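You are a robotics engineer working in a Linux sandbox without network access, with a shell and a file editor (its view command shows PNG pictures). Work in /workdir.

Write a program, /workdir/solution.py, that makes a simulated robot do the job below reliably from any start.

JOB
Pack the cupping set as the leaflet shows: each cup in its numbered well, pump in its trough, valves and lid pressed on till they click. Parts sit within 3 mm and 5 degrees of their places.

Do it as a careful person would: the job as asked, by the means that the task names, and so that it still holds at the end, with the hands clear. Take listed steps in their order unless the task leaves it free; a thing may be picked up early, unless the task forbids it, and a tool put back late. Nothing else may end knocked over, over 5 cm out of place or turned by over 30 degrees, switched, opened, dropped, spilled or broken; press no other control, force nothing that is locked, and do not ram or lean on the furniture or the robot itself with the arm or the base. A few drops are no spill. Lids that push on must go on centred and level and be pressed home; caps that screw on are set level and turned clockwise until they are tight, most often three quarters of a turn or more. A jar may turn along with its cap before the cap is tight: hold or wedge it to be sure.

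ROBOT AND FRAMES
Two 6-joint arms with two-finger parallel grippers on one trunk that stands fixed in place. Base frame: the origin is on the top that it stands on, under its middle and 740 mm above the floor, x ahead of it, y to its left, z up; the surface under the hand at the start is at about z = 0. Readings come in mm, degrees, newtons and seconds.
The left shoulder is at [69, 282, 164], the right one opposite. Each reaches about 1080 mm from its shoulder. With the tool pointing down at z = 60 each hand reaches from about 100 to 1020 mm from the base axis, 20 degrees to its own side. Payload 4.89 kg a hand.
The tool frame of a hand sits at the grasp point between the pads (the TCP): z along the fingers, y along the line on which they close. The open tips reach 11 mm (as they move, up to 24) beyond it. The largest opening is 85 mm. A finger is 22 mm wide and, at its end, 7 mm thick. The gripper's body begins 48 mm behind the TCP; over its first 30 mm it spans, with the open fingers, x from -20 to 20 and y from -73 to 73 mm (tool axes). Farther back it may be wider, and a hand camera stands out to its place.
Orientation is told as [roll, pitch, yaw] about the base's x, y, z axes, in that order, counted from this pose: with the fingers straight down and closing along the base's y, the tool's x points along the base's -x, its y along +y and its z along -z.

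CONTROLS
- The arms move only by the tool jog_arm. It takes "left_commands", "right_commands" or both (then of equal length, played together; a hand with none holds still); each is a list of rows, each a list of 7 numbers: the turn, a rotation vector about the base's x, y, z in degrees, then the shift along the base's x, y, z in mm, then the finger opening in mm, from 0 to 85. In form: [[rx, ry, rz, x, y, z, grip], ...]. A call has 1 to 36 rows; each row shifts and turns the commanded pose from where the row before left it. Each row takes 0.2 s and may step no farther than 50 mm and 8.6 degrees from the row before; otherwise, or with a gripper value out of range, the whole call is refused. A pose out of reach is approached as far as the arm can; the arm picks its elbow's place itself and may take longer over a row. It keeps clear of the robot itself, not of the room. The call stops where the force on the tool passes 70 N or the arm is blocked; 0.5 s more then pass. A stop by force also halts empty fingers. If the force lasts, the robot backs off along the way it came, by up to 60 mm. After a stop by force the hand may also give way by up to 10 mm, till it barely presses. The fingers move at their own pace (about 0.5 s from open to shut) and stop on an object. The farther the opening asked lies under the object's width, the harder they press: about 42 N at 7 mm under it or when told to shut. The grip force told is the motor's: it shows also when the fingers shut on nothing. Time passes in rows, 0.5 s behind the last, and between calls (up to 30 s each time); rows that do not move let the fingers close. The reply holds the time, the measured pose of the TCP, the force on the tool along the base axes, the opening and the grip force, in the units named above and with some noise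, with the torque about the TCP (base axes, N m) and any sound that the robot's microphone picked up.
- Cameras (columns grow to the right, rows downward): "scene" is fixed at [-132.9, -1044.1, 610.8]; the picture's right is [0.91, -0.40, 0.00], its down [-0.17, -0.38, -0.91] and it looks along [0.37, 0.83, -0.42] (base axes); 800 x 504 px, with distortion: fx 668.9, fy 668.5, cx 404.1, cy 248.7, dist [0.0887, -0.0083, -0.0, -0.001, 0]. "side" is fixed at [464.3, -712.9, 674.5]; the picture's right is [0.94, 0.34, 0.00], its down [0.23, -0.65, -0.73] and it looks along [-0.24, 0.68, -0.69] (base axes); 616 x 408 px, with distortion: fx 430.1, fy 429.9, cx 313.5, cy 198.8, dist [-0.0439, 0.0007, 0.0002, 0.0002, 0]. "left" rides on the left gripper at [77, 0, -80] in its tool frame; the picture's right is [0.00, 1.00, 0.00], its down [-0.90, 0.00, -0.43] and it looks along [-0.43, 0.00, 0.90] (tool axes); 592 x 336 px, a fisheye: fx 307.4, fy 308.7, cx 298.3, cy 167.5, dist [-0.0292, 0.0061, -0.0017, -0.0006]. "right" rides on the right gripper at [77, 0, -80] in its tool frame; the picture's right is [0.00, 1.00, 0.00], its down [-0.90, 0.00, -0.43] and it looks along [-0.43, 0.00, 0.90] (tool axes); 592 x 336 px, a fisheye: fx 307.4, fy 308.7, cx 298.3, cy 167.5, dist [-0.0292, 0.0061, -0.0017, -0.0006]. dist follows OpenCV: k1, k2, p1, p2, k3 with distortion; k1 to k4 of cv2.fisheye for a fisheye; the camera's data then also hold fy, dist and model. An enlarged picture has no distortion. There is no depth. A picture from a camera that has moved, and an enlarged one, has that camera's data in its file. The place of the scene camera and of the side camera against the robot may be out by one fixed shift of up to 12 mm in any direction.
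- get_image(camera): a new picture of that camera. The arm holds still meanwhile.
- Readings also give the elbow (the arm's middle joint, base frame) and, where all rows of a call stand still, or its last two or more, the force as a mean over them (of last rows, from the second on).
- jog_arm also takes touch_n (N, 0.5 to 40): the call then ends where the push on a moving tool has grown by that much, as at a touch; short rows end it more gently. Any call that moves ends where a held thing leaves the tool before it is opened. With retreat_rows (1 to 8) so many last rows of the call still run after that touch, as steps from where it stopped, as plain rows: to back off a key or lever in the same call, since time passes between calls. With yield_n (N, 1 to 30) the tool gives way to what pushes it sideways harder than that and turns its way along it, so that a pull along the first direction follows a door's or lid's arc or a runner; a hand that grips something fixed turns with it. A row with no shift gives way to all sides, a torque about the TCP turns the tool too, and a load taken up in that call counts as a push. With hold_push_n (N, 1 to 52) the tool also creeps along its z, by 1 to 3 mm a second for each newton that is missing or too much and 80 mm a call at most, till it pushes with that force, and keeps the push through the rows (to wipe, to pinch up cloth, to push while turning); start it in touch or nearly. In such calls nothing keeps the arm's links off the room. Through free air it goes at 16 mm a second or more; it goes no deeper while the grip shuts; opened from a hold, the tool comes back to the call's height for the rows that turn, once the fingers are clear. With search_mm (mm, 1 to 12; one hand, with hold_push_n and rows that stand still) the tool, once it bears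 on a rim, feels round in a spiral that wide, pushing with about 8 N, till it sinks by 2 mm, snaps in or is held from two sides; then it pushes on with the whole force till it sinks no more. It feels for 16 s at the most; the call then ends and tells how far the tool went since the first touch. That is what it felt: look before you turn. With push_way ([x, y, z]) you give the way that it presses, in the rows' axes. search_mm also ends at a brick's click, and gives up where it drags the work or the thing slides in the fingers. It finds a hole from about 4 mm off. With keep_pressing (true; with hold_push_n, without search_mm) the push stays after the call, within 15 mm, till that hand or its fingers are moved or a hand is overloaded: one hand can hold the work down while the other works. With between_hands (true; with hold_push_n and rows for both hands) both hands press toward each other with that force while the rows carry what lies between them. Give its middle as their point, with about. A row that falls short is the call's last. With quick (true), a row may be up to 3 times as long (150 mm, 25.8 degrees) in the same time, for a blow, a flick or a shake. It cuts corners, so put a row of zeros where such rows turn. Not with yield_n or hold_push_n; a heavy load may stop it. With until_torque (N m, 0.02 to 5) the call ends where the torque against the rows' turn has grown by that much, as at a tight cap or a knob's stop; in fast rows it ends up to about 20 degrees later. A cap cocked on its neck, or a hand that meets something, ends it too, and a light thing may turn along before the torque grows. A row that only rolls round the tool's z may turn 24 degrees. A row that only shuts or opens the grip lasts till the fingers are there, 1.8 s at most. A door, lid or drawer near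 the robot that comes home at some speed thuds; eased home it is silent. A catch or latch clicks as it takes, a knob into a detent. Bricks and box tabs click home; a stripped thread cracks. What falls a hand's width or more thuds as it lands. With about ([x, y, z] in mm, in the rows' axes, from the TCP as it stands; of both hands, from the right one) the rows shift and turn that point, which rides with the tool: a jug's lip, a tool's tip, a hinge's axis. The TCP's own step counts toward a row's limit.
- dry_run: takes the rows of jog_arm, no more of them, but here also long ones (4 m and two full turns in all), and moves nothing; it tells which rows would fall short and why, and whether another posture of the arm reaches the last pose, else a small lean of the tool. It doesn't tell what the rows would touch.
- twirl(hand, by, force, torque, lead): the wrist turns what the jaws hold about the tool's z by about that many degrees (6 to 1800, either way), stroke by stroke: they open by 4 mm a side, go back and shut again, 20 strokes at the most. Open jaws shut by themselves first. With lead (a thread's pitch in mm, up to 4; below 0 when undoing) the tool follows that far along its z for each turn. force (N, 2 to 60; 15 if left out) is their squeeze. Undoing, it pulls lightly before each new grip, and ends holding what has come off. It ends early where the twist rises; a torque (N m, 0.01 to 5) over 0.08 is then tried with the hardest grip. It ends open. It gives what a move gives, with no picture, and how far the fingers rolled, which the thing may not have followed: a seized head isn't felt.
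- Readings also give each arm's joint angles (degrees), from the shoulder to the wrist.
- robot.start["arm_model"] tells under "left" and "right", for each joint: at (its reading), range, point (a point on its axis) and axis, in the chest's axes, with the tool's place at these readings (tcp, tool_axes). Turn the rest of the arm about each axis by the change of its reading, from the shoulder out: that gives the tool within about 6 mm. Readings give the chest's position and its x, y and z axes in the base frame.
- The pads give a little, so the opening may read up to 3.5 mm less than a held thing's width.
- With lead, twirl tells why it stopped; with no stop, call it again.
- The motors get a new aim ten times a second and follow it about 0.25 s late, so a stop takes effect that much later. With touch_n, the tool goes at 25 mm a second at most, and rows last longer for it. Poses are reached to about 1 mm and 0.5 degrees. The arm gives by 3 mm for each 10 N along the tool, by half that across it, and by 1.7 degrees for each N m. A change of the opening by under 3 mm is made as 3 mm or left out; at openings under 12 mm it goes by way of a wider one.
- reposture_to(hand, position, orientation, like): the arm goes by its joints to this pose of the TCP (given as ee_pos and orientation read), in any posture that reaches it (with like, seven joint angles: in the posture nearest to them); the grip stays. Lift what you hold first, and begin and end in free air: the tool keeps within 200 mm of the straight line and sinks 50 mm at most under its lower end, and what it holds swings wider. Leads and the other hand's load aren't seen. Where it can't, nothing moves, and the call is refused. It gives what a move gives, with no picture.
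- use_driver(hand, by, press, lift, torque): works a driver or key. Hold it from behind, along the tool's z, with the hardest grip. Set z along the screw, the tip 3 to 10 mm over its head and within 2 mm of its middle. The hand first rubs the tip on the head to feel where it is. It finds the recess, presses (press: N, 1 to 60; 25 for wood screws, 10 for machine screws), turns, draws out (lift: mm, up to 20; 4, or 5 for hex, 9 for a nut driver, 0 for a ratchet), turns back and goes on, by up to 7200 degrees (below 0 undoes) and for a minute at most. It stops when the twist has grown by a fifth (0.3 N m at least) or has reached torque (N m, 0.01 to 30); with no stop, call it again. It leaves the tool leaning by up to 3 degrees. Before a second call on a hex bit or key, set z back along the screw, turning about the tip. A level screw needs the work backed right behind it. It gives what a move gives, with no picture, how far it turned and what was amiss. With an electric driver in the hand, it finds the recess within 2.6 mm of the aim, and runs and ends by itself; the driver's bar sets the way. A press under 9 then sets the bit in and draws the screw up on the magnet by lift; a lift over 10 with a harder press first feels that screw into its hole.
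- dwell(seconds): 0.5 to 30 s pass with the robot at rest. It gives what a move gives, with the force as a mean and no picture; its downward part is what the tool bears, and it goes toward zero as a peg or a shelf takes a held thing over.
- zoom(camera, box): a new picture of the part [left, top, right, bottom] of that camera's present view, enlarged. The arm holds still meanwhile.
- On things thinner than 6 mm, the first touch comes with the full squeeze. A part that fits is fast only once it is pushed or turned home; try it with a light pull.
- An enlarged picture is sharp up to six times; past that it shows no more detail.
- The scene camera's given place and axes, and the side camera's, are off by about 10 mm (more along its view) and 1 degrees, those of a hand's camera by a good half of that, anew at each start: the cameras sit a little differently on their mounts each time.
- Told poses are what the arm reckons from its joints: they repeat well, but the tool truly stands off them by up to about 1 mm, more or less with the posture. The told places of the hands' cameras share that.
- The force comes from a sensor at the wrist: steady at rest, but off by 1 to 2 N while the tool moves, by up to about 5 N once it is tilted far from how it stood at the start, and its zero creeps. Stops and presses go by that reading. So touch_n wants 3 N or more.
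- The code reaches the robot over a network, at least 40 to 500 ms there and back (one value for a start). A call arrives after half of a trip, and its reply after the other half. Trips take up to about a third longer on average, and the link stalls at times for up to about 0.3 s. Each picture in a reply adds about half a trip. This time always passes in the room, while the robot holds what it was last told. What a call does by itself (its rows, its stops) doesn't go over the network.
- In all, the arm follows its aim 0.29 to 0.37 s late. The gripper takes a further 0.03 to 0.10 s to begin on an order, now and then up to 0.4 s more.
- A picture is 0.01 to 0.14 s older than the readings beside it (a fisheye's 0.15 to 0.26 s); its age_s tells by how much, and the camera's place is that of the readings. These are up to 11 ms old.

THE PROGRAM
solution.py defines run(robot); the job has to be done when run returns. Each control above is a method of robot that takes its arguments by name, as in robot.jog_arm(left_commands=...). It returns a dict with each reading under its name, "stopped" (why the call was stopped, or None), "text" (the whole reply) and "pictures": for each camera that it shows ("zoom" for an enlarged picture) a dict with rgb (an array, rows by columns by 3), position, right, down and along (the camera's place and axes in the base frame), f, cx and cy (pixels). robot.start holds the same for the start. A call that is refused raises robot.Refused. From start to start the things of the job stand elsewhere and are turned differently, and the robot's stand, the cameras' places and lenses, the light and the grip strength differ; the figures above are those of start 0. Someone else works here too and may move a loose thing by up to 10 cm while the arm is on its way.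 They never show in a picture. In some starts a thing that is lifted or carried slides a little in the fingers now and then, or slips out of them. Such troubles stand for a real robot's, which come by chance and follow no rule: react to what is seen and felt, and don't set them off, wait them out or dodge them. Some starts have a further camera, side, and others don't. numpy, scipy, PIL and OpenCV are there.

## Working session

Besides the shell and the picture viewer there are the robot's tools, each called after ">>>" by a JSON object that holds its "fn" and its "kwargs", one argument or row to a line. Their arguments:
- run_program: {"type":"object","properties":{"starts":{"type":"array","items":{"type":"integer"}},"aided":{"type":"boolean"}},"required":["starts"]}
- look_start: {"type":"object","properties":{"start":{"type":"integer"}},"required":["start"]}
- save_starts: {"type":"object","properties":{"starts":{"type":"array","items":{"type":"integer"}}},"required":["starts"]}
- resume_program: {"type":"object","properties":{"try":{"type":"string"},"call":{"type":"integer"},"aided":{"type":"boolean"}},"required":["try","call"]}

Start 0 reads:
clock: 0.0
left_ee_pos: [683.9, 325.7, 252.0]
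left_orientation: [0.1, 0.0, 0.0]
left_force: [0.0, 0.0, 0.0]
left_wrist_torque: [0.0, 0.0, 0.0]
left_opening: 85.2
left_grip_force: 0.1
left_joint angles: [-3.6, 18.0, 0.0, 82.8, 100.9, 90.1, -3.6]
left_elbow: [191.9, 420.9, 568.0]
right_ee_pos: [550.3, -109.7, 273.2]
right_orientation: [0.0, 0.0, 0.0]
right_force: [0.0, 0.0, 0.0]
right_wrist_torque: [0.0, 0.0, 0.0]
right_opening: 85.2
right_grip_force: 0.0
right_joint angles: [19.0, 10.6, 0.0, 89.2, 99.8, 90.0, 19.0]
right_elbow: [132.1, -387.8, 582.1]
chest position: [-0.1, 0.1, 163.9]
chest axes: [[1.0, 0.0, 0.0], [0.0, 1.0, 0.0], [0.0, 0.0, 1.0]]
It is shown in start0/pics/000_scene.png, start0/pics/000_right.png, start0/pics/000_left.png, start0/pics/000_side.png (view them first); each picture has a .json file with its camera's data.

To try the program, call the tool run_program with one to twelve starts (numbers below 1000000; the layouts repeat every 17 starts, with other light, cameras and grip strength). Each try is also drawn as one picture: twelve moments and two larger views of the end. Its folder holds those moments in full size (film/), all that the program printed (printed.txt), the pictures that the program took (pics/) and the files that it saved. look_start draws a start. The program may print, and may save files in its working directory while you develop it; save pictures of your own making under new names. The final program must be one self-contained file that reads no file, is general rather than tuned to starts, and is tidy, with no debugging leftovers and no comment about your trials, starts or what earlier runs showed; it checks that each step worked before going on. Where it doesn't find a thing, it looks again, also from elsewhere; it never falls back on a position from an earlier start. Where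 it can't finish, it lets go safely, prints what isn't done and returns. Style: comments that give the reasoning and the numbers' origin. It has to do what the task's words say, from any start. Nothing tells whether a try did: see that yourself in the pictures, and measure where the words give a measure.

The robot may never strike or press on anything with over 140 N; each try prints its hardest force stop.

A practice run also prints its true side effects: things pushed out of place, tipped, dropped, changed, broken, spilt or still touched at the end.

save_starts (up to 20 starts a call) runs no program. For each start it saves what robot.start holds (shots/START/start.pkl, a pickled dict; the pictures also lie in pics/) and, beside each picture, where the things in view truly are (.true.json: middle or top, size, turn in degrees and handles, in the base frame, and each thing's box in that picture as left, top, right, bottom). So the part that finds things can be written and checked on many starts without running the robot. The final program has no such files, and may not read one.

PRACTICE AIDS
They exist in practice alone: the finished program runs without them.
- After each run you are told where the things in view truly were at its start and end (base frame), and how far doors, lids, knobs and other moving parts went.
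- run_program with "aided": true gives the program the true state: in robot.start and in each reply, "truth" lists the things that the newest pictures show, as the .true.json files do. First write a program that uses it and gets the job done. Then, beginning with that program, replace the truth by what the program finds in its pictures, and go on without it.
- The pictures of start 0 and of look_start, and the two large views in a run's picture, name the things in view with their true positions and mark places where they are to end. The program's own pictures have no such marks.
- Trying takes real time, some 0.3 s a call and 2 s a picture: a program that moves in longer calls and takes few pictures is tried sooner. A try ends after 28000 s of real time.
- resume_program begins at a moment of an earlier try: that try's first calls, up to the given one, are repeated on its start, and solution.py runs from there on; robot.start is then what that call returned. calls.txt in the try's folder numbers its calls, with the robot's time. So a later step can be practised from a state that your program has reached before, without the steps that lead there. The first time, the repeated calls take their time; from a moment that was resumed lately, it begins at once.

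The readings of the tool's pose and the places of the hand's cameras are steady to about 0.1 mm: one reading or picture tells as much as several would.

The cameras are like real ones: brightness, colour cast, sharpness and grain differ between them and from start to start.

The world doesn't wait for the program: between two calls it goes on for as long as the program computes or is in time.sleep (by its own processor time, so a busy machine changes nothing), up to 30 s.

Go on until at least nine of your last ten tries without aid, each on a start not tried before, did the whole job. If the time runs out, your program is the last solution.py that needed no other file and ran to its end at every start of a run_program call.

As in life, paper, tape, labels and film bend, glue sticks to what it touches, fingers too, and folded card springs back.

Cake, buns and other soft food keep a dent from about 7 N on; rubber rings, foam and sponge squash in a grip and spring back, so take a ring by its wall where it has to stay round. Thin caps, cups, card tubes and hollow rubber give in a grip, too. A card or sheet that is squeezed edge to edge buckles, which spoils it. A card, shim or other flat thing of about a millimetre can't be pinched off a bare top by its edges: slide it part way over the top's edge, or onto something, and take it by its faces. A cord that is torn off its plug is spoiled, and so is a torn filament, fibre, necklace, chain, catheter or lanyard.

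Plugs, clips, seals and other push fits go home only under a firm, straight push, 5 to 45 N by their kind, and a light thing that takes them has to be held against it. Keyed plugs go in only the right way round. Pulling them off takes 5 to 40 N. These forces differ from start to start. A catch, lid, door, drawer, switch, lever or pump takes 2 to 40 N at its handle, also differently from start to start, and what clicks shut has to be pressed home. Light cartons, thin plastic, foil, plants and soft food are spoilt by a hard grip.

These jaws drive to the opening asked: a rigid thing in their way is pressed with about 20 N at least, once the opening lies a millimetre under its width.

```bash
cd /workdir; ls -laR . | head -60; cat start0/pics/*.json | head -150; nproc; free -g; python3 --version
```

```text
.:
total 16
drwxr-xr-x  4 agent agent 4096 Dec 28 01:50 .
drwxr-xr-x 22 root  root  4096 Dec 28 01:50 ..
drwxr-xr-x  2 agent agent 4096 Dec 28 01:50 pics
drwxr-xr-x  3 agent agent 4096 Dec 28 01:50 start0

./pics:
total 8
drwxr-xr-x 2 agent agent 4096 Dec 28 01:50 .
drwxr-xr-x 4 agent agent 4096 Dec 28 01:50 ..

./start0:
total 12
drwxr-xr-x 3 agent agent 4096 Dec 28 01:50 .
drwxr-xr-x 4 agent agent 4096 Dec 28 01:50 ..
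drwxr-xr-x 2 agent agent 4096 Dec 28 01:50 pics

./start0/pics:
total 1544
drwxr-xr-x 2 agent agent   4096 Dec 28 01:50 .
drwxr-xr-x 3 agent agent   4096 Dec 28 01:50 ..
-rw-r--r-- 1 agent agent    267 Jan  1  1970 000_left.json
-rw-r--r-- 1 agent agent 267270 Jan  1  1970 000_left.png
-rw-r--r-- 1 agent agent    271 Jan  1  1970 000_right.json
-rw-r--r-- 1 agent agent 316943 Jan  1  1970 000_right.png
-rw-r--r-- 1 agent agent    274 Jan  1  1970 000_scene.json
-rw-r--r-- 1 agent agent 600895 Jan  1  1970 000_scene.png
-rw-r--r-- 1 agent agent    272 Jan  1  1970 000_side.json
-rw-r--r-- 1 agent agent 363012 Jan  1  1970 000_side.png
{"position": [606.7, 326.2, 332.5], "right": [-0.0011, 1.0, 0.0026], "down": [0.9028, -0.0002, 0.43], "along": [0.43, 0.0027, -0.9028], "f": 307.4, "cx": 298.3, "cy": 167.5, "fy": 308.7, "dist": [-0.0292, 0.0061, -0.0017, -0.0006], "model": "fisheye", "age_s": 0.186}{"position": [472.8, -109.6, 351.6], "right": [0.0003, 1.0, -0.0004], "down": [0.9028, -0.0001, 0.4301], "along": [0.4301, -0.0004, -0.9028], "f": 307.4, "cx": 298.3, "cy": 167.5, "fy": 308.7, "dist": [-0.0292, 0.0061, -0.0017, -0.0006], "model": "fisheye", "age_s": 0.2}{"position": [-132.9, -1044.1, 610.8], "right": [0.9149, -0.4036, 0.0], "down": [-0.1685, -0.3821, -0.9086], "along": [0.3667, 0.8313, -0.4176], "f": 668.9, "cx": 404.1, "cy": 248.7, "fy": 668.5, "dist": [0.0887, -0.0083, -0.0, -0.001, 0], "model": "radial", "age_s": 0.077}{"position": [464.3, -712.9, 674.5], "right": [0.9419, 0.3358, 0.0], "down": [0.2306, -0.6468, -0.727], "along": [-0.2442, 0.6848, -0.6866], "f": 430.1, "cx": 313.5, "cy": 198.8, "fy": 429.9, "dist": [-0.0439, 0.0007, 0.0002, 0.0002, 0], "model": "radial", "age_s": 0.102}2
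               total        used        free      shared  buff/cache   available
Mem:               3           0           3           0           0           3
Swap:              0           0           0
Python 3.13.15
```

View /workdir/start0/pics/000_scene.png

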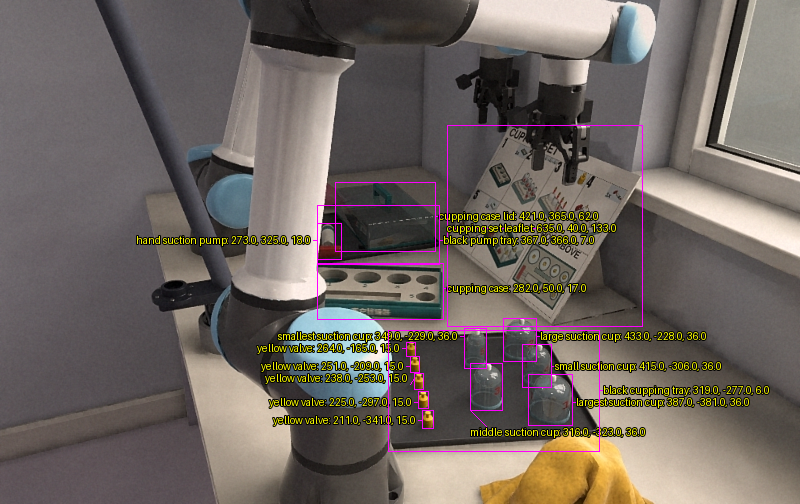

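View /workdir/start0/pics/000_right.png

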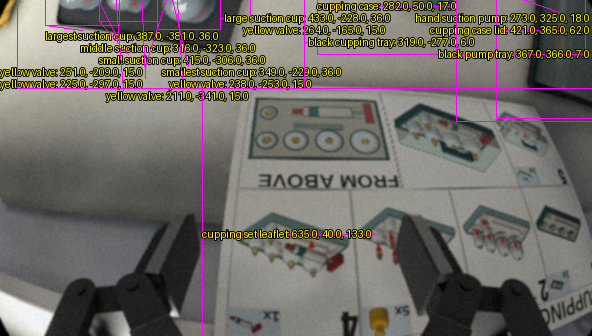

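View /workdir/start0/pics/000_left.png

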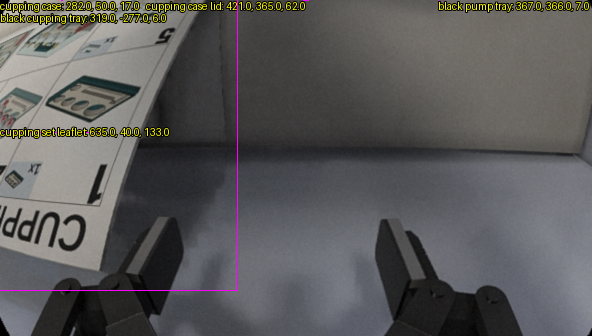

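View /workdir/start0/pics/000_side.png

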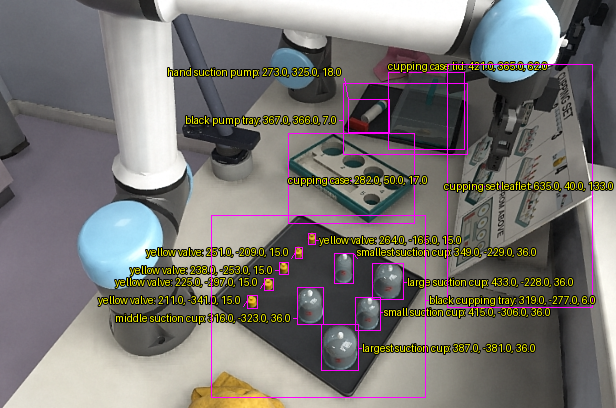

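>>> {"fn": "save_starts", "kwargs": {
  "starts": [0,1,2,3,4,5,6,7,8,9,10,11,12,13,14,15,16]
}}

```text
shots/0: start.pkl, pics/000_scene.true.json, pics/000_right.true.json, pics/000_left.true.json, pics/000_side.true.json
shots/1: start.pkl, pics/000_scene.true.json, pics/000_right.true.json, pics/000_left.true.json, pics/000_side.true.json
shots/2: start.pkl, pics/000_scene.true.json, pics/000_right.true.json, pics/000_left.true.json, pics/000_side.true.json
shots/3: start.pkl, pics/000_scene.true.json, pics/000_right.true.json, pics/000_left.true.json, pics/000_side.true.json
shots/4: start.pkl, pics/000_scene.true.json, pics/000_right.true.json, pics/000_left.true.json, pics/000_side.true.json
shots/5: start.pkl, pics/000_scene.true.json, pics/000_right.true.json, pics/000_left.true.json, pics/000_side.true.json
shots/6: start.pkl, pics/000_scene.true.json, pics/000_right.true.json, pics/000_left.true.json, pics/000_side.true.json
shots/7: start.pkl, pics/000_scene.true.json, pics/000_right.true.json, pics/000_left.true.json, pics/000_side.true.json
shots/8: start.pkl, pics/000_scene.true.json, pics/000_right.true.json, pics/000_left.true.json, pics/000_side.true.json
shots/9: start.pkl, pics/000_scene.true.json, pics/000_right.true.json, pics/000_left.true.json, pics/000_side.true.json
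shots/10: start.pkl, pics/000_scene.true.json, pics/000_right.true.json, pics/000_left.true.json, pics/000_side.true.json
shots/11: start.pkl, pics/000_scene.true.json, pics/000_right.true.json, pics/000_left.true.json, pics/000_side.true.json
shots/12: start.pkl, pics/000_scene.true.json, pics/000_right.true.json, pics/000_left.true.json, pics/000_side.true.json
shots/13: start.pkl, pics/000_scene.true.json, pics/000_right.true.json, pics/000_left.true.json, pics/000_side.true.json
shots/14: start.pkl, pics/000_scene.true.json, pics/000_right.true.json, pics/000_left.true.json, pics/000_side.true.json
shots/15: start.pkl, pics/000_scene.true.json, pics/000_right.true.json, pics/000_left.true.json, pics/000_side.true.json
shots/16: start.pkl, pics/000_scene.true.json, pics/000_right.true.json, pics/000_left.true.json, pics/000_side.true.json
```

```bash
cd /workdir; ls -R shots/0; cat shots/0/pics/000_scene.true.json; python3 -c "
import pickle
d=pickle.load(open('shots/0/start.pkl','rb'))
for k,v in d.items():
    if k=='pictures':
        for c,p in v.items(): print(c,{a:(b if a!='rgb' else b.shape) for a,b in p.items()})
    else: print(k,v)
"; pip list 2>/dev/null
```

```text
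shots/0:
pics
start.pkl

shots/0/pics:
000_left.json
000_left.png
000_left.true.json
000_right.json
000_right.png
000_right.true.json
000_scene.json
000_scene.png
000_scene.true.json
000_side.json
000_side.png
000_side.true.json
{"time_s": 0.0, "things": [{"name": "cupping case", "centre": [282.0, 50.0, 17.0], "size": [260.0, 160.0, 34.0], "yaw": -27.0, "tilt": 0, "foot_top_z": [0.0, 34.0], "box": [317, 263, 443, 319]}, {"name": "largest suction cup", "centre": [387.0, -381.0, 36.0], "size": [58.0, 56.0, 64.0], "yaw": -107.0, "tilt": 0, "foot_top_z": [4.0, 68.0], "box": [528, 374, 572, 425]}, {"name": "large suction cup", "centre": [433.0, -228.0, 36.0], "size": [52.0, 50.0, 64.0], "yaw": -107.0, "tilt": 0, "foot_top_z": [4.0, 68.0], "box": [503, 318, 536, 361]}, {"name": "middle suction cup", "centre": [316.0, -323.0, 36.0], "size": [46.0, 44.0, 64.0], "yaw": -107.0, "tilt": 0, "foot_top_z": [4.0, 68.0], "box": [470, 363, 502, 410]}, {"name": "small suction cup", "centre": [415.0, -306.0, 36.0], "size": [40.0, 38.0, 64.0], "yaw": -107.0, "tilt": 0, "foot_top_z": [4.0, 68.0], "box": [522, 344, 551, 387]}, {"name": "smallest suction cup", "centre": [349.0, -229.0, 36.0], "size": [34.0, 32.0, 64.0], "yaw": -107.0, "tilt": 0, "foot_top_z": [4.0, 68.0], "box": [464, 328, 486, 368]}, {"name": "hand suction pump", "centre": [273.0, 325.0, 18.0], "size": [164.0, 56.0, 28.0], "yaw": 73.0, "tilt": 0, "foot_top_z": [4.0, 32.0], "box": [317, 223, 341, 259]}, {"name": "yellow valve", "centre": [264.0, -165.0, 15.0], "size": [15.0, 15.0, 22.0], "yaw": 73.0, "tilt": 0, "foot_top_z": [4.0, 26.0], "box": [406, 342, 415, 356]}, {"name": "yellow valve", "centre": [251.0, -209.0, 15.0], "size": [15.0, 15.0, 22.0], "yaw": 73.0, "tilt": 0, "foot_top_z": [4.0, 26.0], "box": [410, 356, 419, 372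]}, {"name": "yellow valve", "centre": [238.0, -253.0, 15.0], "size": [15.0, 15.0, 22.0], "yaw": 73.0, "tilt": 0, "foot_top_z": [4.0, 26.0], "box": [414, 373, 423, 389]}, {"name": "yellow valve", "centre": [225.0, -297.0, 15.0], "size": [15.0, 15.0, 22.0], "yaw": 73.0, "tilt": 0, "foot_top_z": [4.0, 26.0], "box": [418, 391, 428, 408]}, {"name": "yellow valve", "centre": [211.0, -341.0, 15.0], "size": [15.0, 15.0, 22.0], "yaw": 73.0, "tilt": 0, "foot_top_z": [4.0, 26.0], "box": [422, 410, 433, 428]}, {"name": "cupping case lid", "centre": [421.0, 365.0, 62.0], "size": [260.0, 160.0, 95.0], "yaw": -92.0, "tilt": 0, "foot_top_z": [14.0, 109.0], "box": [335, 182, 435, 251]}, {"name": "cupping set leaflet", "centre": [635.0, 40.0, 133.0], "size": [420.0, 193.0, 265.0], "yaw": -90.0, "tilt": 0, "foot_top_z": [0.0, 265.0], "box": [447, 125, 642, 326]}, {"name": "black cupping tray", "centre": [319.0, -277.0, 6.0], "size": [270.0, 300.0, 12.0], "yaw": -107.0, "tilt": 0, "foot_top_z": [0.0, 12.0], "box": [388, 330, 599, 451]}, {"name": "black pump tray", "centre": [367.0, 366.0, 7.0], "size": [270.0, 300.0, 14.0], "yaw": -92.0, "tilt": 0, "foot_top_z": [0.0, 14.0], "box": [317, 205, 439, 264]}]}stopped None
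text clock: 0.0
left_ee_pos: [683.9, 325.7, 252.0]
left_orientation: [0.1, 0.0, 0.0]
left_force: [0.0, 0.0, 0.0]
left_wrist_torque: [0.0, 0.0, 0.0]
left_opening: 85.2
left_grip_force: 0.1
left_joint angles: [-3.6, 18.0, 0.0, 82.8, 100.9, 90.1, -3.6]
left_elbow: [191.9, 420.9, 568.0]
right_ee_pos: [550.3, -109.7, 273.2]
right_orientation: [0.0, 0.0, 0.0]
right_force: [0.0, 0.0, 0.0]
right_wrist_torque: [0.0, 0.0, 0.0]
right_opening: 85.2
right_grip_force: 0.0
right_joint angles: [19.0, 10.6, 0.0, 89.2, 99.8, 90.0, 19.0]
right_elbow: [132.1, -387.8, 582.1]
chest position: [-0.1, 0.1, 163.9]
chest axes: [[1.0, 0.0, 0.0], [0.0, 1.0, 0.0], [0.0, 0.0, 1.0]]
clock 0.0
left_ee_pos [683.9, 325.7, 252.0]
left_orientation [0.1, 0.0, 0.0]
left_force [0.0, 0.0, 0.0]
left_wrist_torque [0.0, 0.0, 0.0]
left_opening 85.2
left_grip_force 0.1
left_joint angles [-3.6, 18.0, 0.0, 82.8, 100.9, 90.1, -3.6]
left_elbow [191.9, 420.9, 568.0]
right_ee_pos [550.3, -109.7, 273.2]
right_orientation [0.0, 0.0, 0.0]
right_force [0.0, 0.0, 0.0]
right_wrist_torque [0.0, 0.0, 0.0]
right_opening 85.2
right_grip_force 0.0
right_joint angles [19.0, 10.6, 0.0, 89.2, 99.8, 90.0, 19.0]
right_elbow [132.1, -387.8, 582.1]
chest position [-0.1, 0.1, 163.9]
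chest axes [[1.0, 0.0, 0.0], [0.0, 1.0, 0.0], [0.0, 0.0, 1.0]]
scene {'position': array([ -132.9, -1044.1,   610.8]), 'right': array([ 0.9149, -0.4036,  0.    ]), 'down': array([-0.1685, -0.3821, -0.9086]), 'along': array([ 0.3667,  0.8313, -0.4176]), 'f': 668.9, 'cx': 404.1, 'cy': 248.7, 'fy': 668.5, 'dist': array([ 0.0887, -0.0083, -0.    , -0.001 ,  0.    ]), 'model': 'radial', 'age_s': 0.077, 'rgb': (504, 800, 3)}
right {'position': array([ 472.8, -109.6,  351.6]), 'right': array([ 3.e-04,  1.e+00, -4.e-04]), 'down': array([ 9.028e-01, -1.000e-04,  4.301e-01]), 'along': array([ 4.301e-01, -4.000e-04, -9.028e-01]), 'f': 307.4, 'cx': 298.3, 'cy': 167.5, 'fy': 308.7, 'dist': array([-0.0292,  0.0061, -0.0017, -0.0006]), 'model': 'fisheye', 'age_s': 0.2, 'rgb': (336, 592, 3)}
left {'position': array([606.7, 326.2, 332.5]), 'right': array([-0.0011,  1.    ,  0.0026]), 'down': array([ 9.028e-01, -2.000e-04,  4.300e-01]), 'along': array([ 0.43  ,  0.0027, -0.9028]), 'f': 307.4, 'cx': 298.3, 'cy': 167.5, 'fy': 308.7, 'dist': array([-0.0292,  0.0061, -0.0017, -0.0006]), 'model': 'fisheye', 'age_s': 0.186, 'rgb': (336, 592, 3)}
side {'position': array([ 464.3, -712.9,  674.5]), 'right': array([0.9419, 0.3358, 0.    ]), 'down': array([ 0.2306, -0.6468, -0.727 ]), 'along': array([-0.2442,  0.6848, -0.6866]), 'f': 430.1, 'cx': 313.5, 'cy': 198.8, 'fy': 429.9, 'dist': array([-0.0439,  0.0007,  0.0002,  0.0002,  0.    ]), 'model': 'radial', 'age_s': 0.102, 'rgb': (408, 616, 3)}
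arm_model {'left': {'at': [-3.62, 18.05, 0.0, 82.84, 100.91, 90.13, -3.61], 'range': [[-170.0, 170.0], [-95.0, 112.0], [0.0, 0.0], [2.0, 164.0], [-66.0, 273.0], [-170.0, 170.0], [-175.0, 175.0]], 'point': [[60.0, 420.0, 0.0], [68.7, 282.3, 0.0], [68.7, 282.3, 0.0], [191.9, 421.3, 404.1], [576.0, 445.6, 330.1], [584.0, 318.9, 330.1], [683.9, 325.4, 230.1]], 'axis': [[0.0, 0.0, -1.0], [-0.0631, 0.998, 0.0], [0.0, 0.0, 0.0], [-0.0631, 0.998, 0.0], [0.0631, -0.998, 0.0], [0.998, 0.0631, 0.0003], [-0.0002, -0.0022, 1.0]], 'slides': [False, False, False, False, False, False, False], 'tcp': [683.9, 325.7, 88.0], 'tool_axes': [[-1.0, -0.0001, -0.0002], [-0.0001, 1.0, 0.0022], [0.0002, 0.0022, -1.0]]}, 'right': {'at': [18.99, 10.6, 0.0, 89.16, 99.77, 90.03, 19.02], 'range': [[-170.0, 170.0], [-95.0, 112.0], [0.0, 0.0], [2.0, 164.0], [-66.0, 273.0], [-170.0, 170.0], [-175.0, 175.0]], 'point': [[60.0, -420.0, 0.0], [15.1, -289.5, 0.0], [15.1, -289.5, 0.0], [131.6, -388.0, 417.8], [496.9, -262.3, 351.4], [455.6, -142.2, 351.4], [550.2, -109.7, 251.4]], 'axis': [[0.0, 0.0, 1.0], [-0.3254, 0.9456, 0.0], [0.0, 0.0, 0.0], [-0.3254, 0.9456, 0.0], [0.3254, -0.9456, 0.0], [-0.9456, -0.3254, -0.0001], [0.0003, -0.0005, -1.0]], 'slides': [False, False, False, False, False, False, False], 'tcp': [550.2, -109.7, 109.3], 'tool_axes': [[-1.0, 0.0007, -0.0003], [0.0007, 1.0, -0.0005], [0.0003, -0.0005, -1.0]]}}
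```

```bash
cd /workdir; python3 -c "
import pickle,json,numpy as np
from PIL import Image
for s in range(17):
    d=pickle.load(open(f'shots/{s}/start.pkl','rb'))
    print('=====',s,d['left_ee_pos'],d['left_orientation'],d['right_ee_pos'],d['right_orientation'],d['chest position'],list(d['pictures']))
    for c,p in d['pictures'].items(): print('   ',c,p['position'],p['rgb'].shape,p['f'],p['model'],p['dist'])
    seen={}
    for c in d['pictures']:
        t=json.load(open(f'shots/{s}/pics/000_{c}.true.json'))
        for th in t['things']:
            seen[(th['name'],tuple(th['centre']))]=th
    for k,th in seen.items(): print('  ',th['name'],th['centre'],th['size'],th['yaw'],th['tilt'],th['foot_top_z'])
" > /tmp/all.txt; head -130 /tmp/all.txt; python3 -c "import cv2,scipy,numpy; print(cv2.__version__,scipy.__version__,numpy.__version__)"; python3 -c "import matplotlib"; python3 -c "import torch"; python3 -c "import sklearn"; which gcc g++ cc
```

```text
===== 0 [683.9, 325.7, 252.0] [0.1, 0.0, 0.0] [550.3, -109.7, 273.2] [0.0, 0.0, 0.0] [-0.1, 0.1, 163.9] ['scene', 'right', 'left', 'side']
    scene [ -132.9 -1044.1   610.8] (504, 800, 3) 668.9 radial [ 0.0887 -0.0083 -0.     -0.001   0.    ]
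    right [ 472.8 -109.6  351.6] (336, 592, 3) 307.4 fisheye [-0.0292  0.0061 -0.0017 -0.0006]
    left [606.7 326.2 332.5] (336, 592, 3) 307.4 fisheye [-0.0292  0.0061 -0.0017 -0.0006]
    side [ 464.3 -712.9  674.5] (408, 616, 3) 430.1 radial [-0.0439  0.0007  0.0002  0.0002  0.    ]
   cupping case [282.0, 50.0, 17.0] [260.0, 160.0, 34.0] -27.0 0 [0.0, 34.0]
   largest suction cup [387.0, -381.0, 36.0] [58.0, 56.0, 64.0] -107.0 0 [4.0, 68.0]
   large suction cup [433.0, -228.0, 36.0] [52.0, 50.0, 64.0] -107.0 0 [4.0, 68.0]
   middle suction cup [316.0, -323.0, 36.0] [46.0, 44.0, 64.0] -107.0 0 [4.0, 68.0]
   small suction cup [415.0, -306.0, 36.0] [40.0, 38.0, 64.0] -107.0 0 [4.0, 68.0]
   smallest suction cup [349.0, -229.0, 36.0] [34.0, 32.0, 64.0] -107.0 0 [4.0, 68.0]
   hand suction pump [273.0, 325.0, 18.0] [164.0, 56.0, 28.0] 73.0 0 [4.0, 32.0]
   yellow valve [264.0, -165.0, 15.0] [15.0, 15.0, 22.0] 73.0 0 [4.0, 26.0]
   yellow valve [251.0, -209.0, 15.0] [15.0, 15.0, 22.0] 73.0 0 [4.0, 26.0]
   yellow valve [238.0, -253.0, 15.0] [15.0, 15.0, 22.0] 73.0 0 [4.0, 26.0]
   yellow valve [225.0, -297.0, 15.0] [15.0, 15.0, 22.0] 73.0 0 [4.0, 26.0]
   yellow valve [211.0, -341.0, 15.0] [15.0, 15.0, 22.0] 73.0 0 [4.0, 26.0]
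   cupping case lid [421.0, 365.0, 62.0] [260.0, 160.0, 95.0] -92.0 0 [14.0, 109.0]
   cupping set leaflet [635.0, 40.0, 133.0] [420.0, 193.0, 265.0] -90.0 0 [0.0, 265.0]
   black cupping tray [319.0, -277.0, 6.0] [270.0, 300.0, 12.0] -107.0 0 [0.0, 12.0]
   black pump tray [367.0, 366.0, 7.0] [270.0, 300.0, 14.0] -92.0 0 [0.0, 14.0]
===== 1 [561.5, 441.3, 262.3] [0.0, 0.0, 0.0] [653.4, -282.0, 262.3] [0.0, 0.0, 0.0] [-0.1, 0.1, 164.0] ['scene', 'right', 'left', 'side']
    scene [  367.2 -1141.6   589. ] (504, 800, 3) 668.9 radial [ 0.0887 -0.0083 -0.     -0.001   0.    ]
    right [ 576.3 -282.4  341.1] (336, 592, 3) 307.4 fisheye [-0.0292  0.0061 -0.0017 -0.0006]
    left [484.3 440.9 342.7] (336, 592, 3) 307.4 fisheye [-0.0292  0.0061 -0.0017 -0.0006]
    side [ -226.3 -1419.8   763.2] (408, 616, 3) 535.0 radial [-0.0439  0.0007  0.0002  0.0002  0.    ]
   cupping case [258.0, 98.0, 17.0] [260.0, 160.0, 34.0] -30.0 0 [0.0, 34.0]
   largest suction cup [380.0, -323.0, 36.0] [58.0, 56.0, 64.0] -103.0 0 [4.0, 68.0]
   large suction cup [416.0, -168.0, 36.0] [52.0, 50.0, 64.0] -103.0 0 [4.0, 68.0]
   middle suction cup [305.0, -270.0, 36.0] [46.0, 44.0, 64.0] -103.0 0 [4.0, 68.0]
   small suction cup [403.0, -247.0, 36.0] [40.0, 38.0, 64.0] -103.0 0 [4.0, 68.0]
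   smallest suction cup [333.0, -174.0, 36.0] [34.0, 32.0, 64.0] -103.0 0 [4.0, 68.0]
   hand suction pump [184.0, 371.0, 14.0] [164.0, 56.0, 28.0] -87.0 0 [0.0, 28.0]
   yellow valve [244.0, -115.0, 15.0] [15.0, 15.0, 22.0] 77.0 0 [4.0, 26.0]
   yellow valve [233.0, -160.0, 15.0] [15.0, 15.0, 22.0] 77.0 0 [4.0, 26.0]
   yellow valve [223.0, -204.0, 15.0] [15.0, 15.0, 22.0] 77.0 0 [4.0, 26.0]
   yellow valve [212.0, -249.0, 15.0] [15.0, 15.0, 22.0] 77.0 0 [4.0, 26.0]
   yellow valve [202.0, -294.0, 15.0] [15.0, 15.0, 22.0] 77.0 0 [4.0, 26.0]
   cupping case lid [421.0, 398.0, 62.0] [260.0, 160.0, 95.0] -91.0 0 [14.0, 109.0]
   black pump tray [366.0, 399.0, 7.0] [270.0, 300.0, 14.0] -91.0 0 [0.0, 14.0]
   cupping set leaflet [634.0, 98.0, 133.0] [420.0, 193.0, 265.0] -90.0 0 [0.0, 265.0]
   black cupping tray [306.0, -224.0, 6.0] [270.0, 300.0, 12.0] -103.0 0 [0.0, 12.0]
===== 2 [522.3, 492.7, 254.3] [0.0, 0.0, 0.0] [559.7, -38.4, 254.8] [0.0, 0.0, 0.0] [-0.2, -0.1, 164.0] ['scene', 'right', 'left', 'side']
    scene [  47.2 -698.4  361.1] (504, 800, 3) 624.2 radial [ 0.0887 -0.0083 -0.     -0.001   0.    ]
    right [483.2 -38.7 333. ] (336, 592, 3) 307.4 fisheye [-0.0292  0.0061 -0.0017 -0.0006]
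    left [445.  492.  334.8] (336, 592, 3) 307.4 fisheye [-0.0292  0.0061 -0.0017 -0.0006]
    side [ 484.5 -584.9 1171.7] (408, 616, 3) 509.7 radial [-0.0439  0.0007  0.0002  0.0002  0.    ]
   cupping case [320.0, 130.0, 17.0] [260.0, 160.0, 34.0] 22.0 0 [0.0, 34.0]
   largest suction cup [412.0, -243.0, 36.0] [58.0, 56.0, 64.0] -92.0 0 [4.0, 68.0]
   large suction cup [418.0, -83.0, 36.0] [52.0, 50.0, 64.0] -92.0 0 [4.0, 68.0]
   middle suction cup [329.0, -205.0, 36.0] [46.0, 44.0, 64.0] -92.0 0 [4.0, 68.0]
   small suction cup [420.0, -163.0, 36.0] [40.0, 38.0, 64.0] -92.0 0 [4.0, 68.0]
   smallest suction cup [337.0, -105.0, 36.0] [34.0, 32.0, 64.0] -92.0 0 [4.0, 68.0]
   hand suction pump [275.0, 465.0, 18.0] [164.0, 56.0, 28.0] 100.0 0 [4.0, 32.0]
   yellow valve [239.0, -64.0, 15.0] [15.0, 15.0, 22.0] 88.0 0 [4.0, 26.0]
   yellow valve [237.0, -110.0, 15.0] [15.0, 15.0, 22.0] 88.0 0 [4.0, 26.0]
   yellow valve [235.0, -156.0, 15.0] [15.0, 15.0, 22.0] 88.0 0 [4.0, 26.0]
   yellow valve [234.0, -202.0, 15.0] [15.0, 15.0, 22.0] 88.0 0 [4.0, 26.0]
   yellow valve [232.0, -248.0, 15.0] [15.0, 15.0, 22.0] 88.0 0 [4.0, 26.0]
   cupping case lid [410.0, 445.0, 62.0] [260.0, 160.0, 95.0] -90.0 0 [14.0, 109.0]
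   cupping set leaflet [633.0, 155.0, 133.0] [420.0, 193.0, 265.0] -93.0 0 [0.0, 265.0]
   black pump tray [355.0, 445.0, 7.0] [270.0, 300.0, 14.0] -90.0 0 [0.0, 14.0]
   black cupping tray [320.0, -159.0, 6.0] [270.0, 300.0, 12.0] -92.0 0 [0.0, 12.0]
===== 3 [366.3, 525.0, 296.4] [0.0, 0.1, 0.0] [472.4, 48.6, 268.3] [0.0, -0.1, 0.0] [-0.0, -0.1, 164.0] ['scene', 'right', 'left', 'side']
    scene [  21.3 -583.1  522. ] (504, 800, 3) 567.2 radial [ 0.0887 -0.0083 -0.     -0.001   0.    ]
    right [395.5  48.8 346.8] (336, 592, 3) 307.4 fisheye [-0.0292  0.0061 -0.0017 -0.0006]
    left [290.  524.4 377.3] (336, 592, 3) 307.4 fisheye [-0.0292  0.0061 -0.0017 -0.0006]
    side [610.1 675.6 885.2] (408, 616, 3) 406.3 radial [-0.0439  0.0007  0.0002  0.0002  0.    ]
   cupping case [333.0, 230.0, 17.0] [260.0, 160.0, 34.0] -176.0 0 [0.0, 34.0]
   largest suction cup [379.0, -177.0, 36.0] [58.0, 56.0, 64.0] -93.0 0 [4.0, 68.0]
   large suction cup [388.0, -17.0, 36.0] [52.0, 50.0, 64.0] -93.0 0 [4.0, 68.0]
   middle suction cup [296.0, -137.0, 36.0] [46.0, 44.0, 64.0] -93.0 0 [4.0, 68.0]
   small suction cup [388.0, -97.0, 36.0] [40.0, 38.0, 64.0] -93.0 0 [4.0, 68.0]
   smallest suction cup [307.0, -37.0, 36.0] [34.0, 32.0, 64.0] -93.0 0 [4.0, 68.0]
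   hand suction pump [268.0, 573.0, 18.0] [164.0, 56.0, 28.0] -105.0 0 [4.0, 32.0]
   yellow valve [209.0, 5.0, 15.0] [15.0, 15.0, 22.0] 87.0 0 [4.0, 26.0]
   yellow valve [206.0, -40.0, 15.0] [15.0, 15.0, 22.0] 87.0 0 [4.0, 26.0]
   yellow valve [204.0, -86.0, 15.0] [15.0, 15.0, 22.0] 87.0 0 [4.0, 26.0]
   yellow valve [201.0, -132.0, 15.0] [15.0, 15.0, 22.0] 87.0 0 [4.0, 26.0]
   yellow valve [198.0, -178.0, 15.0] [15.0, 15.0, 22.0] 87.0 0 [4.0, 26.0]
   cupping case lid [441.0, 529.0, 59.0] [260.0, 160.0, 95.0] -88.0 5 [0.0, 118.0]
   black pump tray [355.0, 545.0, 7.0] [270.0, 300.0, 14.0] -90.0 0 [0.0, 14.0]
   cupping set leaflet [635.0, 240.0, 133.0] [420.0, 193.0, 265.0] -90.0 0 [0.0, 265.0]
   black cupping tray [288.0, -91.0, 6.0] [270.0, 300.0, 12.0] -93.0 0 [0.0, 12.0]
===== 4 [617.9, 247.5, 292.0] [-0.1, 0.0, 0.1] [546.2, -128.3, 272.5] [0.0, 0.0, 0.0] [0.0, 0.1, 164.1] ['scene', 'right', 'left', 'side']
    scene [ 543.3 -779.   502.6] (504, 800, 3) 553.4 radial [ 0.0887 -0.0083 -0.     -0.001   0.    ]
    right [ 469.5 -128.2  351.2] (336, 592, 3) 307.4 fisheye [-0.0292  0.0061 -0.0017 -0.0006]
    left [541.5 247.1 372.1] (336, 592, 3) 307.4 fisheye [-0.0292  0.0061 -0.0017 -0.0006]
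    side [ -86.9 -714.   502.7] (408, 616, 3) 486.9 radial [-0.0439  0.0007  0.0002  0.0002  0.    ]
   cupping case [267.0, 75.0, 17.0] [260.0, 160.0, 34.0] 173.0 0 [0.0, 34.0]
   largest suction cup [416.0, -375.0, 36.0] [58.0, 56.0, 64.0] -99.0 0 [4.0, 68.0]
   large suction cup [440.0, -217.0, 36.0] [52.0, 50.0, 64.0] -99.0 0 [4.0, 68.0]
   middle suction cup [337.0, -327.0, 36.0] [46.0, 44.0, 64.0] -99.0 0 [4.0, 68.0]
   small suction cup [433.0, -297.0, 36.0] [40.0, 38.0, 64.0] -99.0 0 [4.0, 68.0]
   smallest suction cup [357.0, -229.0, 36.0] [34.0, 32.0, 64.0] -99.0 0 [4.0, 68.0]
   hand suction pump [245.0, 270.0, 18.0] [164.0, 56.0, 28.0] 93.0 0 [4.0, 32.0]
   yellow valve [264.0, -177.0, 15.0] [15.0, 15.0, 22.0] 81.0 0 [4.0, 26.0]
   yellow valve [257.0, -223.0, 15.0] [15.0, 15.0, 22.0] 81.0 0 [4.0, 26.0]
   yellow valve [250.0, -268.0, 15.0] [15.0, 15.0, 22.0] 81.0 0 [4.0, 26.0]
   yellow valve [243.0, -314.0, 15.0] [15.0, 15.0, 22.0] 81.0 0 [4.0, 26.0]
   yellow valve [236.0, -359.0, 15.0] [15.0, 15.0, 22.0] 81.0 0 [4.0, 26.0]
   cupping case lid [450.0, 313.0, 58.0] [260.0, 160.0, 95.0] -90.0 5 [0.0, 117.0]
   cupping set leaflet [635.0, 40.0, 133.0] [420.0, 193.0, 265.0] -90.0 0 [0.0, 265.0]
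   black cupping tray [334.0, -281.0, 6.0] [270.0, 300.0, 12.0] -99.0 0 [0.0, 12.0]
   black pump tray [355.0, 345.0, 7.0] [270.0, 300.0, 14.0] -90.0 0 [0.0, 14.0]
===== 5 [617.3, 442.0, 276.2] [0.0, 0.0, 0.0] [551.3, -105.5, 327.7] [0.0, 0.0, 0.0] [0.0, 0.1, 164.0] ['scene', 'right', 'left', 'side']
    scene [   7.6 -770.7  436.3] (504, 800, 3) 610.2 radial [ 0.0887 -0.0083 -0.     -0.001   0.    ]
    right [ 474.5 -105.3  406.6] (336, 592, 3) 307.4 fisheye [-0.0292  0.0061 -0.0017 -0.0006]
    left [541.  441.9 356.5] (336, 592, 3) 307.4 fisheye [-0.0292  0.0061 -0.0017 -0.0006]
    side [ 335.8 -992.   891.6] (408, 616, 3) 535.0 radial [-0.0439  0.0007  0.0002  0.0002  0.    ]
   cupping case [322.0, 28.0, 17.0] [260.0, 160.0, 34.0] -8.0 0 [0.0, 34.0]
   largest suction cup [402.0, -350.0, 36.0] [58.0, 56.0, 64.0] -98.0 0 [4.0, 68.0]
   large suction cup [423.0, -192.0, 36.0] [52.0, 50.0, 64.0] -98.0 0 [4.0, 68.0]
   middle suction cup [322.0, -304.0, 36.0] [46.0, 44.0, 64.0] -98.0 0 [4.0, 68.0]
   small suction cup [417.0, -272.0, 36.0] [40.0, 38.0, 64.0] -98.0 0 [4.0, 68.0]
   smallest suction cup [340.0, -206.0, 36.0] [34.0, 32.0, 64.0] -98.0 0 [4.0, 68.0]
   hand suction pump [271.0, 379.0, 18.0] [164.0, 56.0, 28.0] -77.0 0 [4.0, 32.0]
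   yellow valve [246.0, -156.0, 15.0] [15.0, 15.0, 22.0] 82.0 0 [4.0, 26.0]
   yellow valve [240.0, -201.0, 15.0] [15.0, 15.0, 22.0] 82.0 0 [4.0, 26.0]
   yellow valve [234.0, -247.0, 15.0] [15.0, 15.0, 22.0] 82.0 0 [4.0, 26.0]
   yellow valve [228.0, -293.0, 15.0] [15.0, 15.0, 22.0] 82.0 0 [4.0, 26.0]
   yellow valve [222.0, -338.0, 15.0] [15.0, 15.0, 22.0] 82.0 0 [4.0, 26.0]
   cupping case lid [481.0, 428.0, 57.0] [260.0, 160.0, 95.0] 177.0 4 [0.0, 114.0]
   cupping set leaflet [635.0, 40.0, 133.0] [420.0, 193.0, 265.0] -90.0 0 [0.0, 265.0]
   black pump tray [363.0, 359.0, 7.0] [270.0, 300.0, 14.0] -94.0 0 [0.0, 14.0]
   black cupping tray [318.0, -258.0, 6.0] [270.0, 300.0, 12.0] -98.0 0 [0.0, 12.0]
===== 6 [675.4, 363.1, 259.8] [0.0, 0.0, 0.0] [629.8, -179.9, 294.4] [0.0, 0.0, 0.0] [0.1, 0.1, 164.0] ['scene', 'right', 'left', 'side']
    scene [  194.8 -1182.8   454.3] (504, 800, 3) 668.9 radial [ 0.0887 -0.0083 -0.     -0.001   0.    ]
    right [ 552.6 -179.5  372.8] (336, 592, 3) 307.4 fisheye [-0.0292  0.0061 -0.0017 -0.0006]
    left [598.8 363.8 340. ] (336, 592, 3) 307.4 fisheye [-0.0292  0.0061 -0.0017 -0.0006]
4.12.0 1.16.1 2.3.5Traceback (most recent call last):
  File "<string>", line 13, in <module>
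    for k,th in seen.items(): print('  ',th['name'],th['centre'],th['size'],th['yaw'],th['tilt'],th['foot_top_z'])
                                                                 ~~^^^^^^^^
KeyError: 'size'
Traceback (most recent call last):
  File "<string>", line 1, in <module>
    import matplotlib
ModuleNotFoundError: No module named 'matplotlib'
Traceback (most recent call last):
  File "<string>", line 1, in <module>
    import torch
ModuleNotFoundError: No module named 'torch'
Traceback (most recent call last):
  File "<string>", line 1, in <module>
    import sklearn
ModuleNotFoundError: No module named 'sklearn'
which: no gcc in (/usr/local/sbin:/usr/local/bin:/usr/sbin:/usr/bin:/sbin:/bin)
which: no g++ in (/usr/local/sbin:/usr/local/bin:/usr/sbin:/usr/bin:/sbin:/bin)
which: no cc in (/usr/local/sbin:/usr/local/bin:/usr/sbin:/usr/bin:/sbin:/bin)
```

```bash
cd /workdir; mkdir -p view; python3 -c "
import pickle,json,numpy as np,cv2
for part,rng in enumerate([range(0,6),range(6,12),range(12,17)]):
    ims=[]
    for s in rng:
        d=pickle.load(open(f'shots/{s}/start.pkl','rb'))
        im=cv2.resize(d['pictures']['scene']['rgb'],(800,504))[:,:,::-1].copy()
        cv2.putText(im,str(s),(10,30),0,1,(0,255,0),2)
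        ims.append(im)
    while len(ims)<6: ims.append(np.zeros_like(ims[0]))
    cv2.imwrite(f'view/scenes{part}.png',np.vstack([np.hstack(ims[i:i+2]) for i in (0,2,4)]))
"
```

```text
(no output)
```

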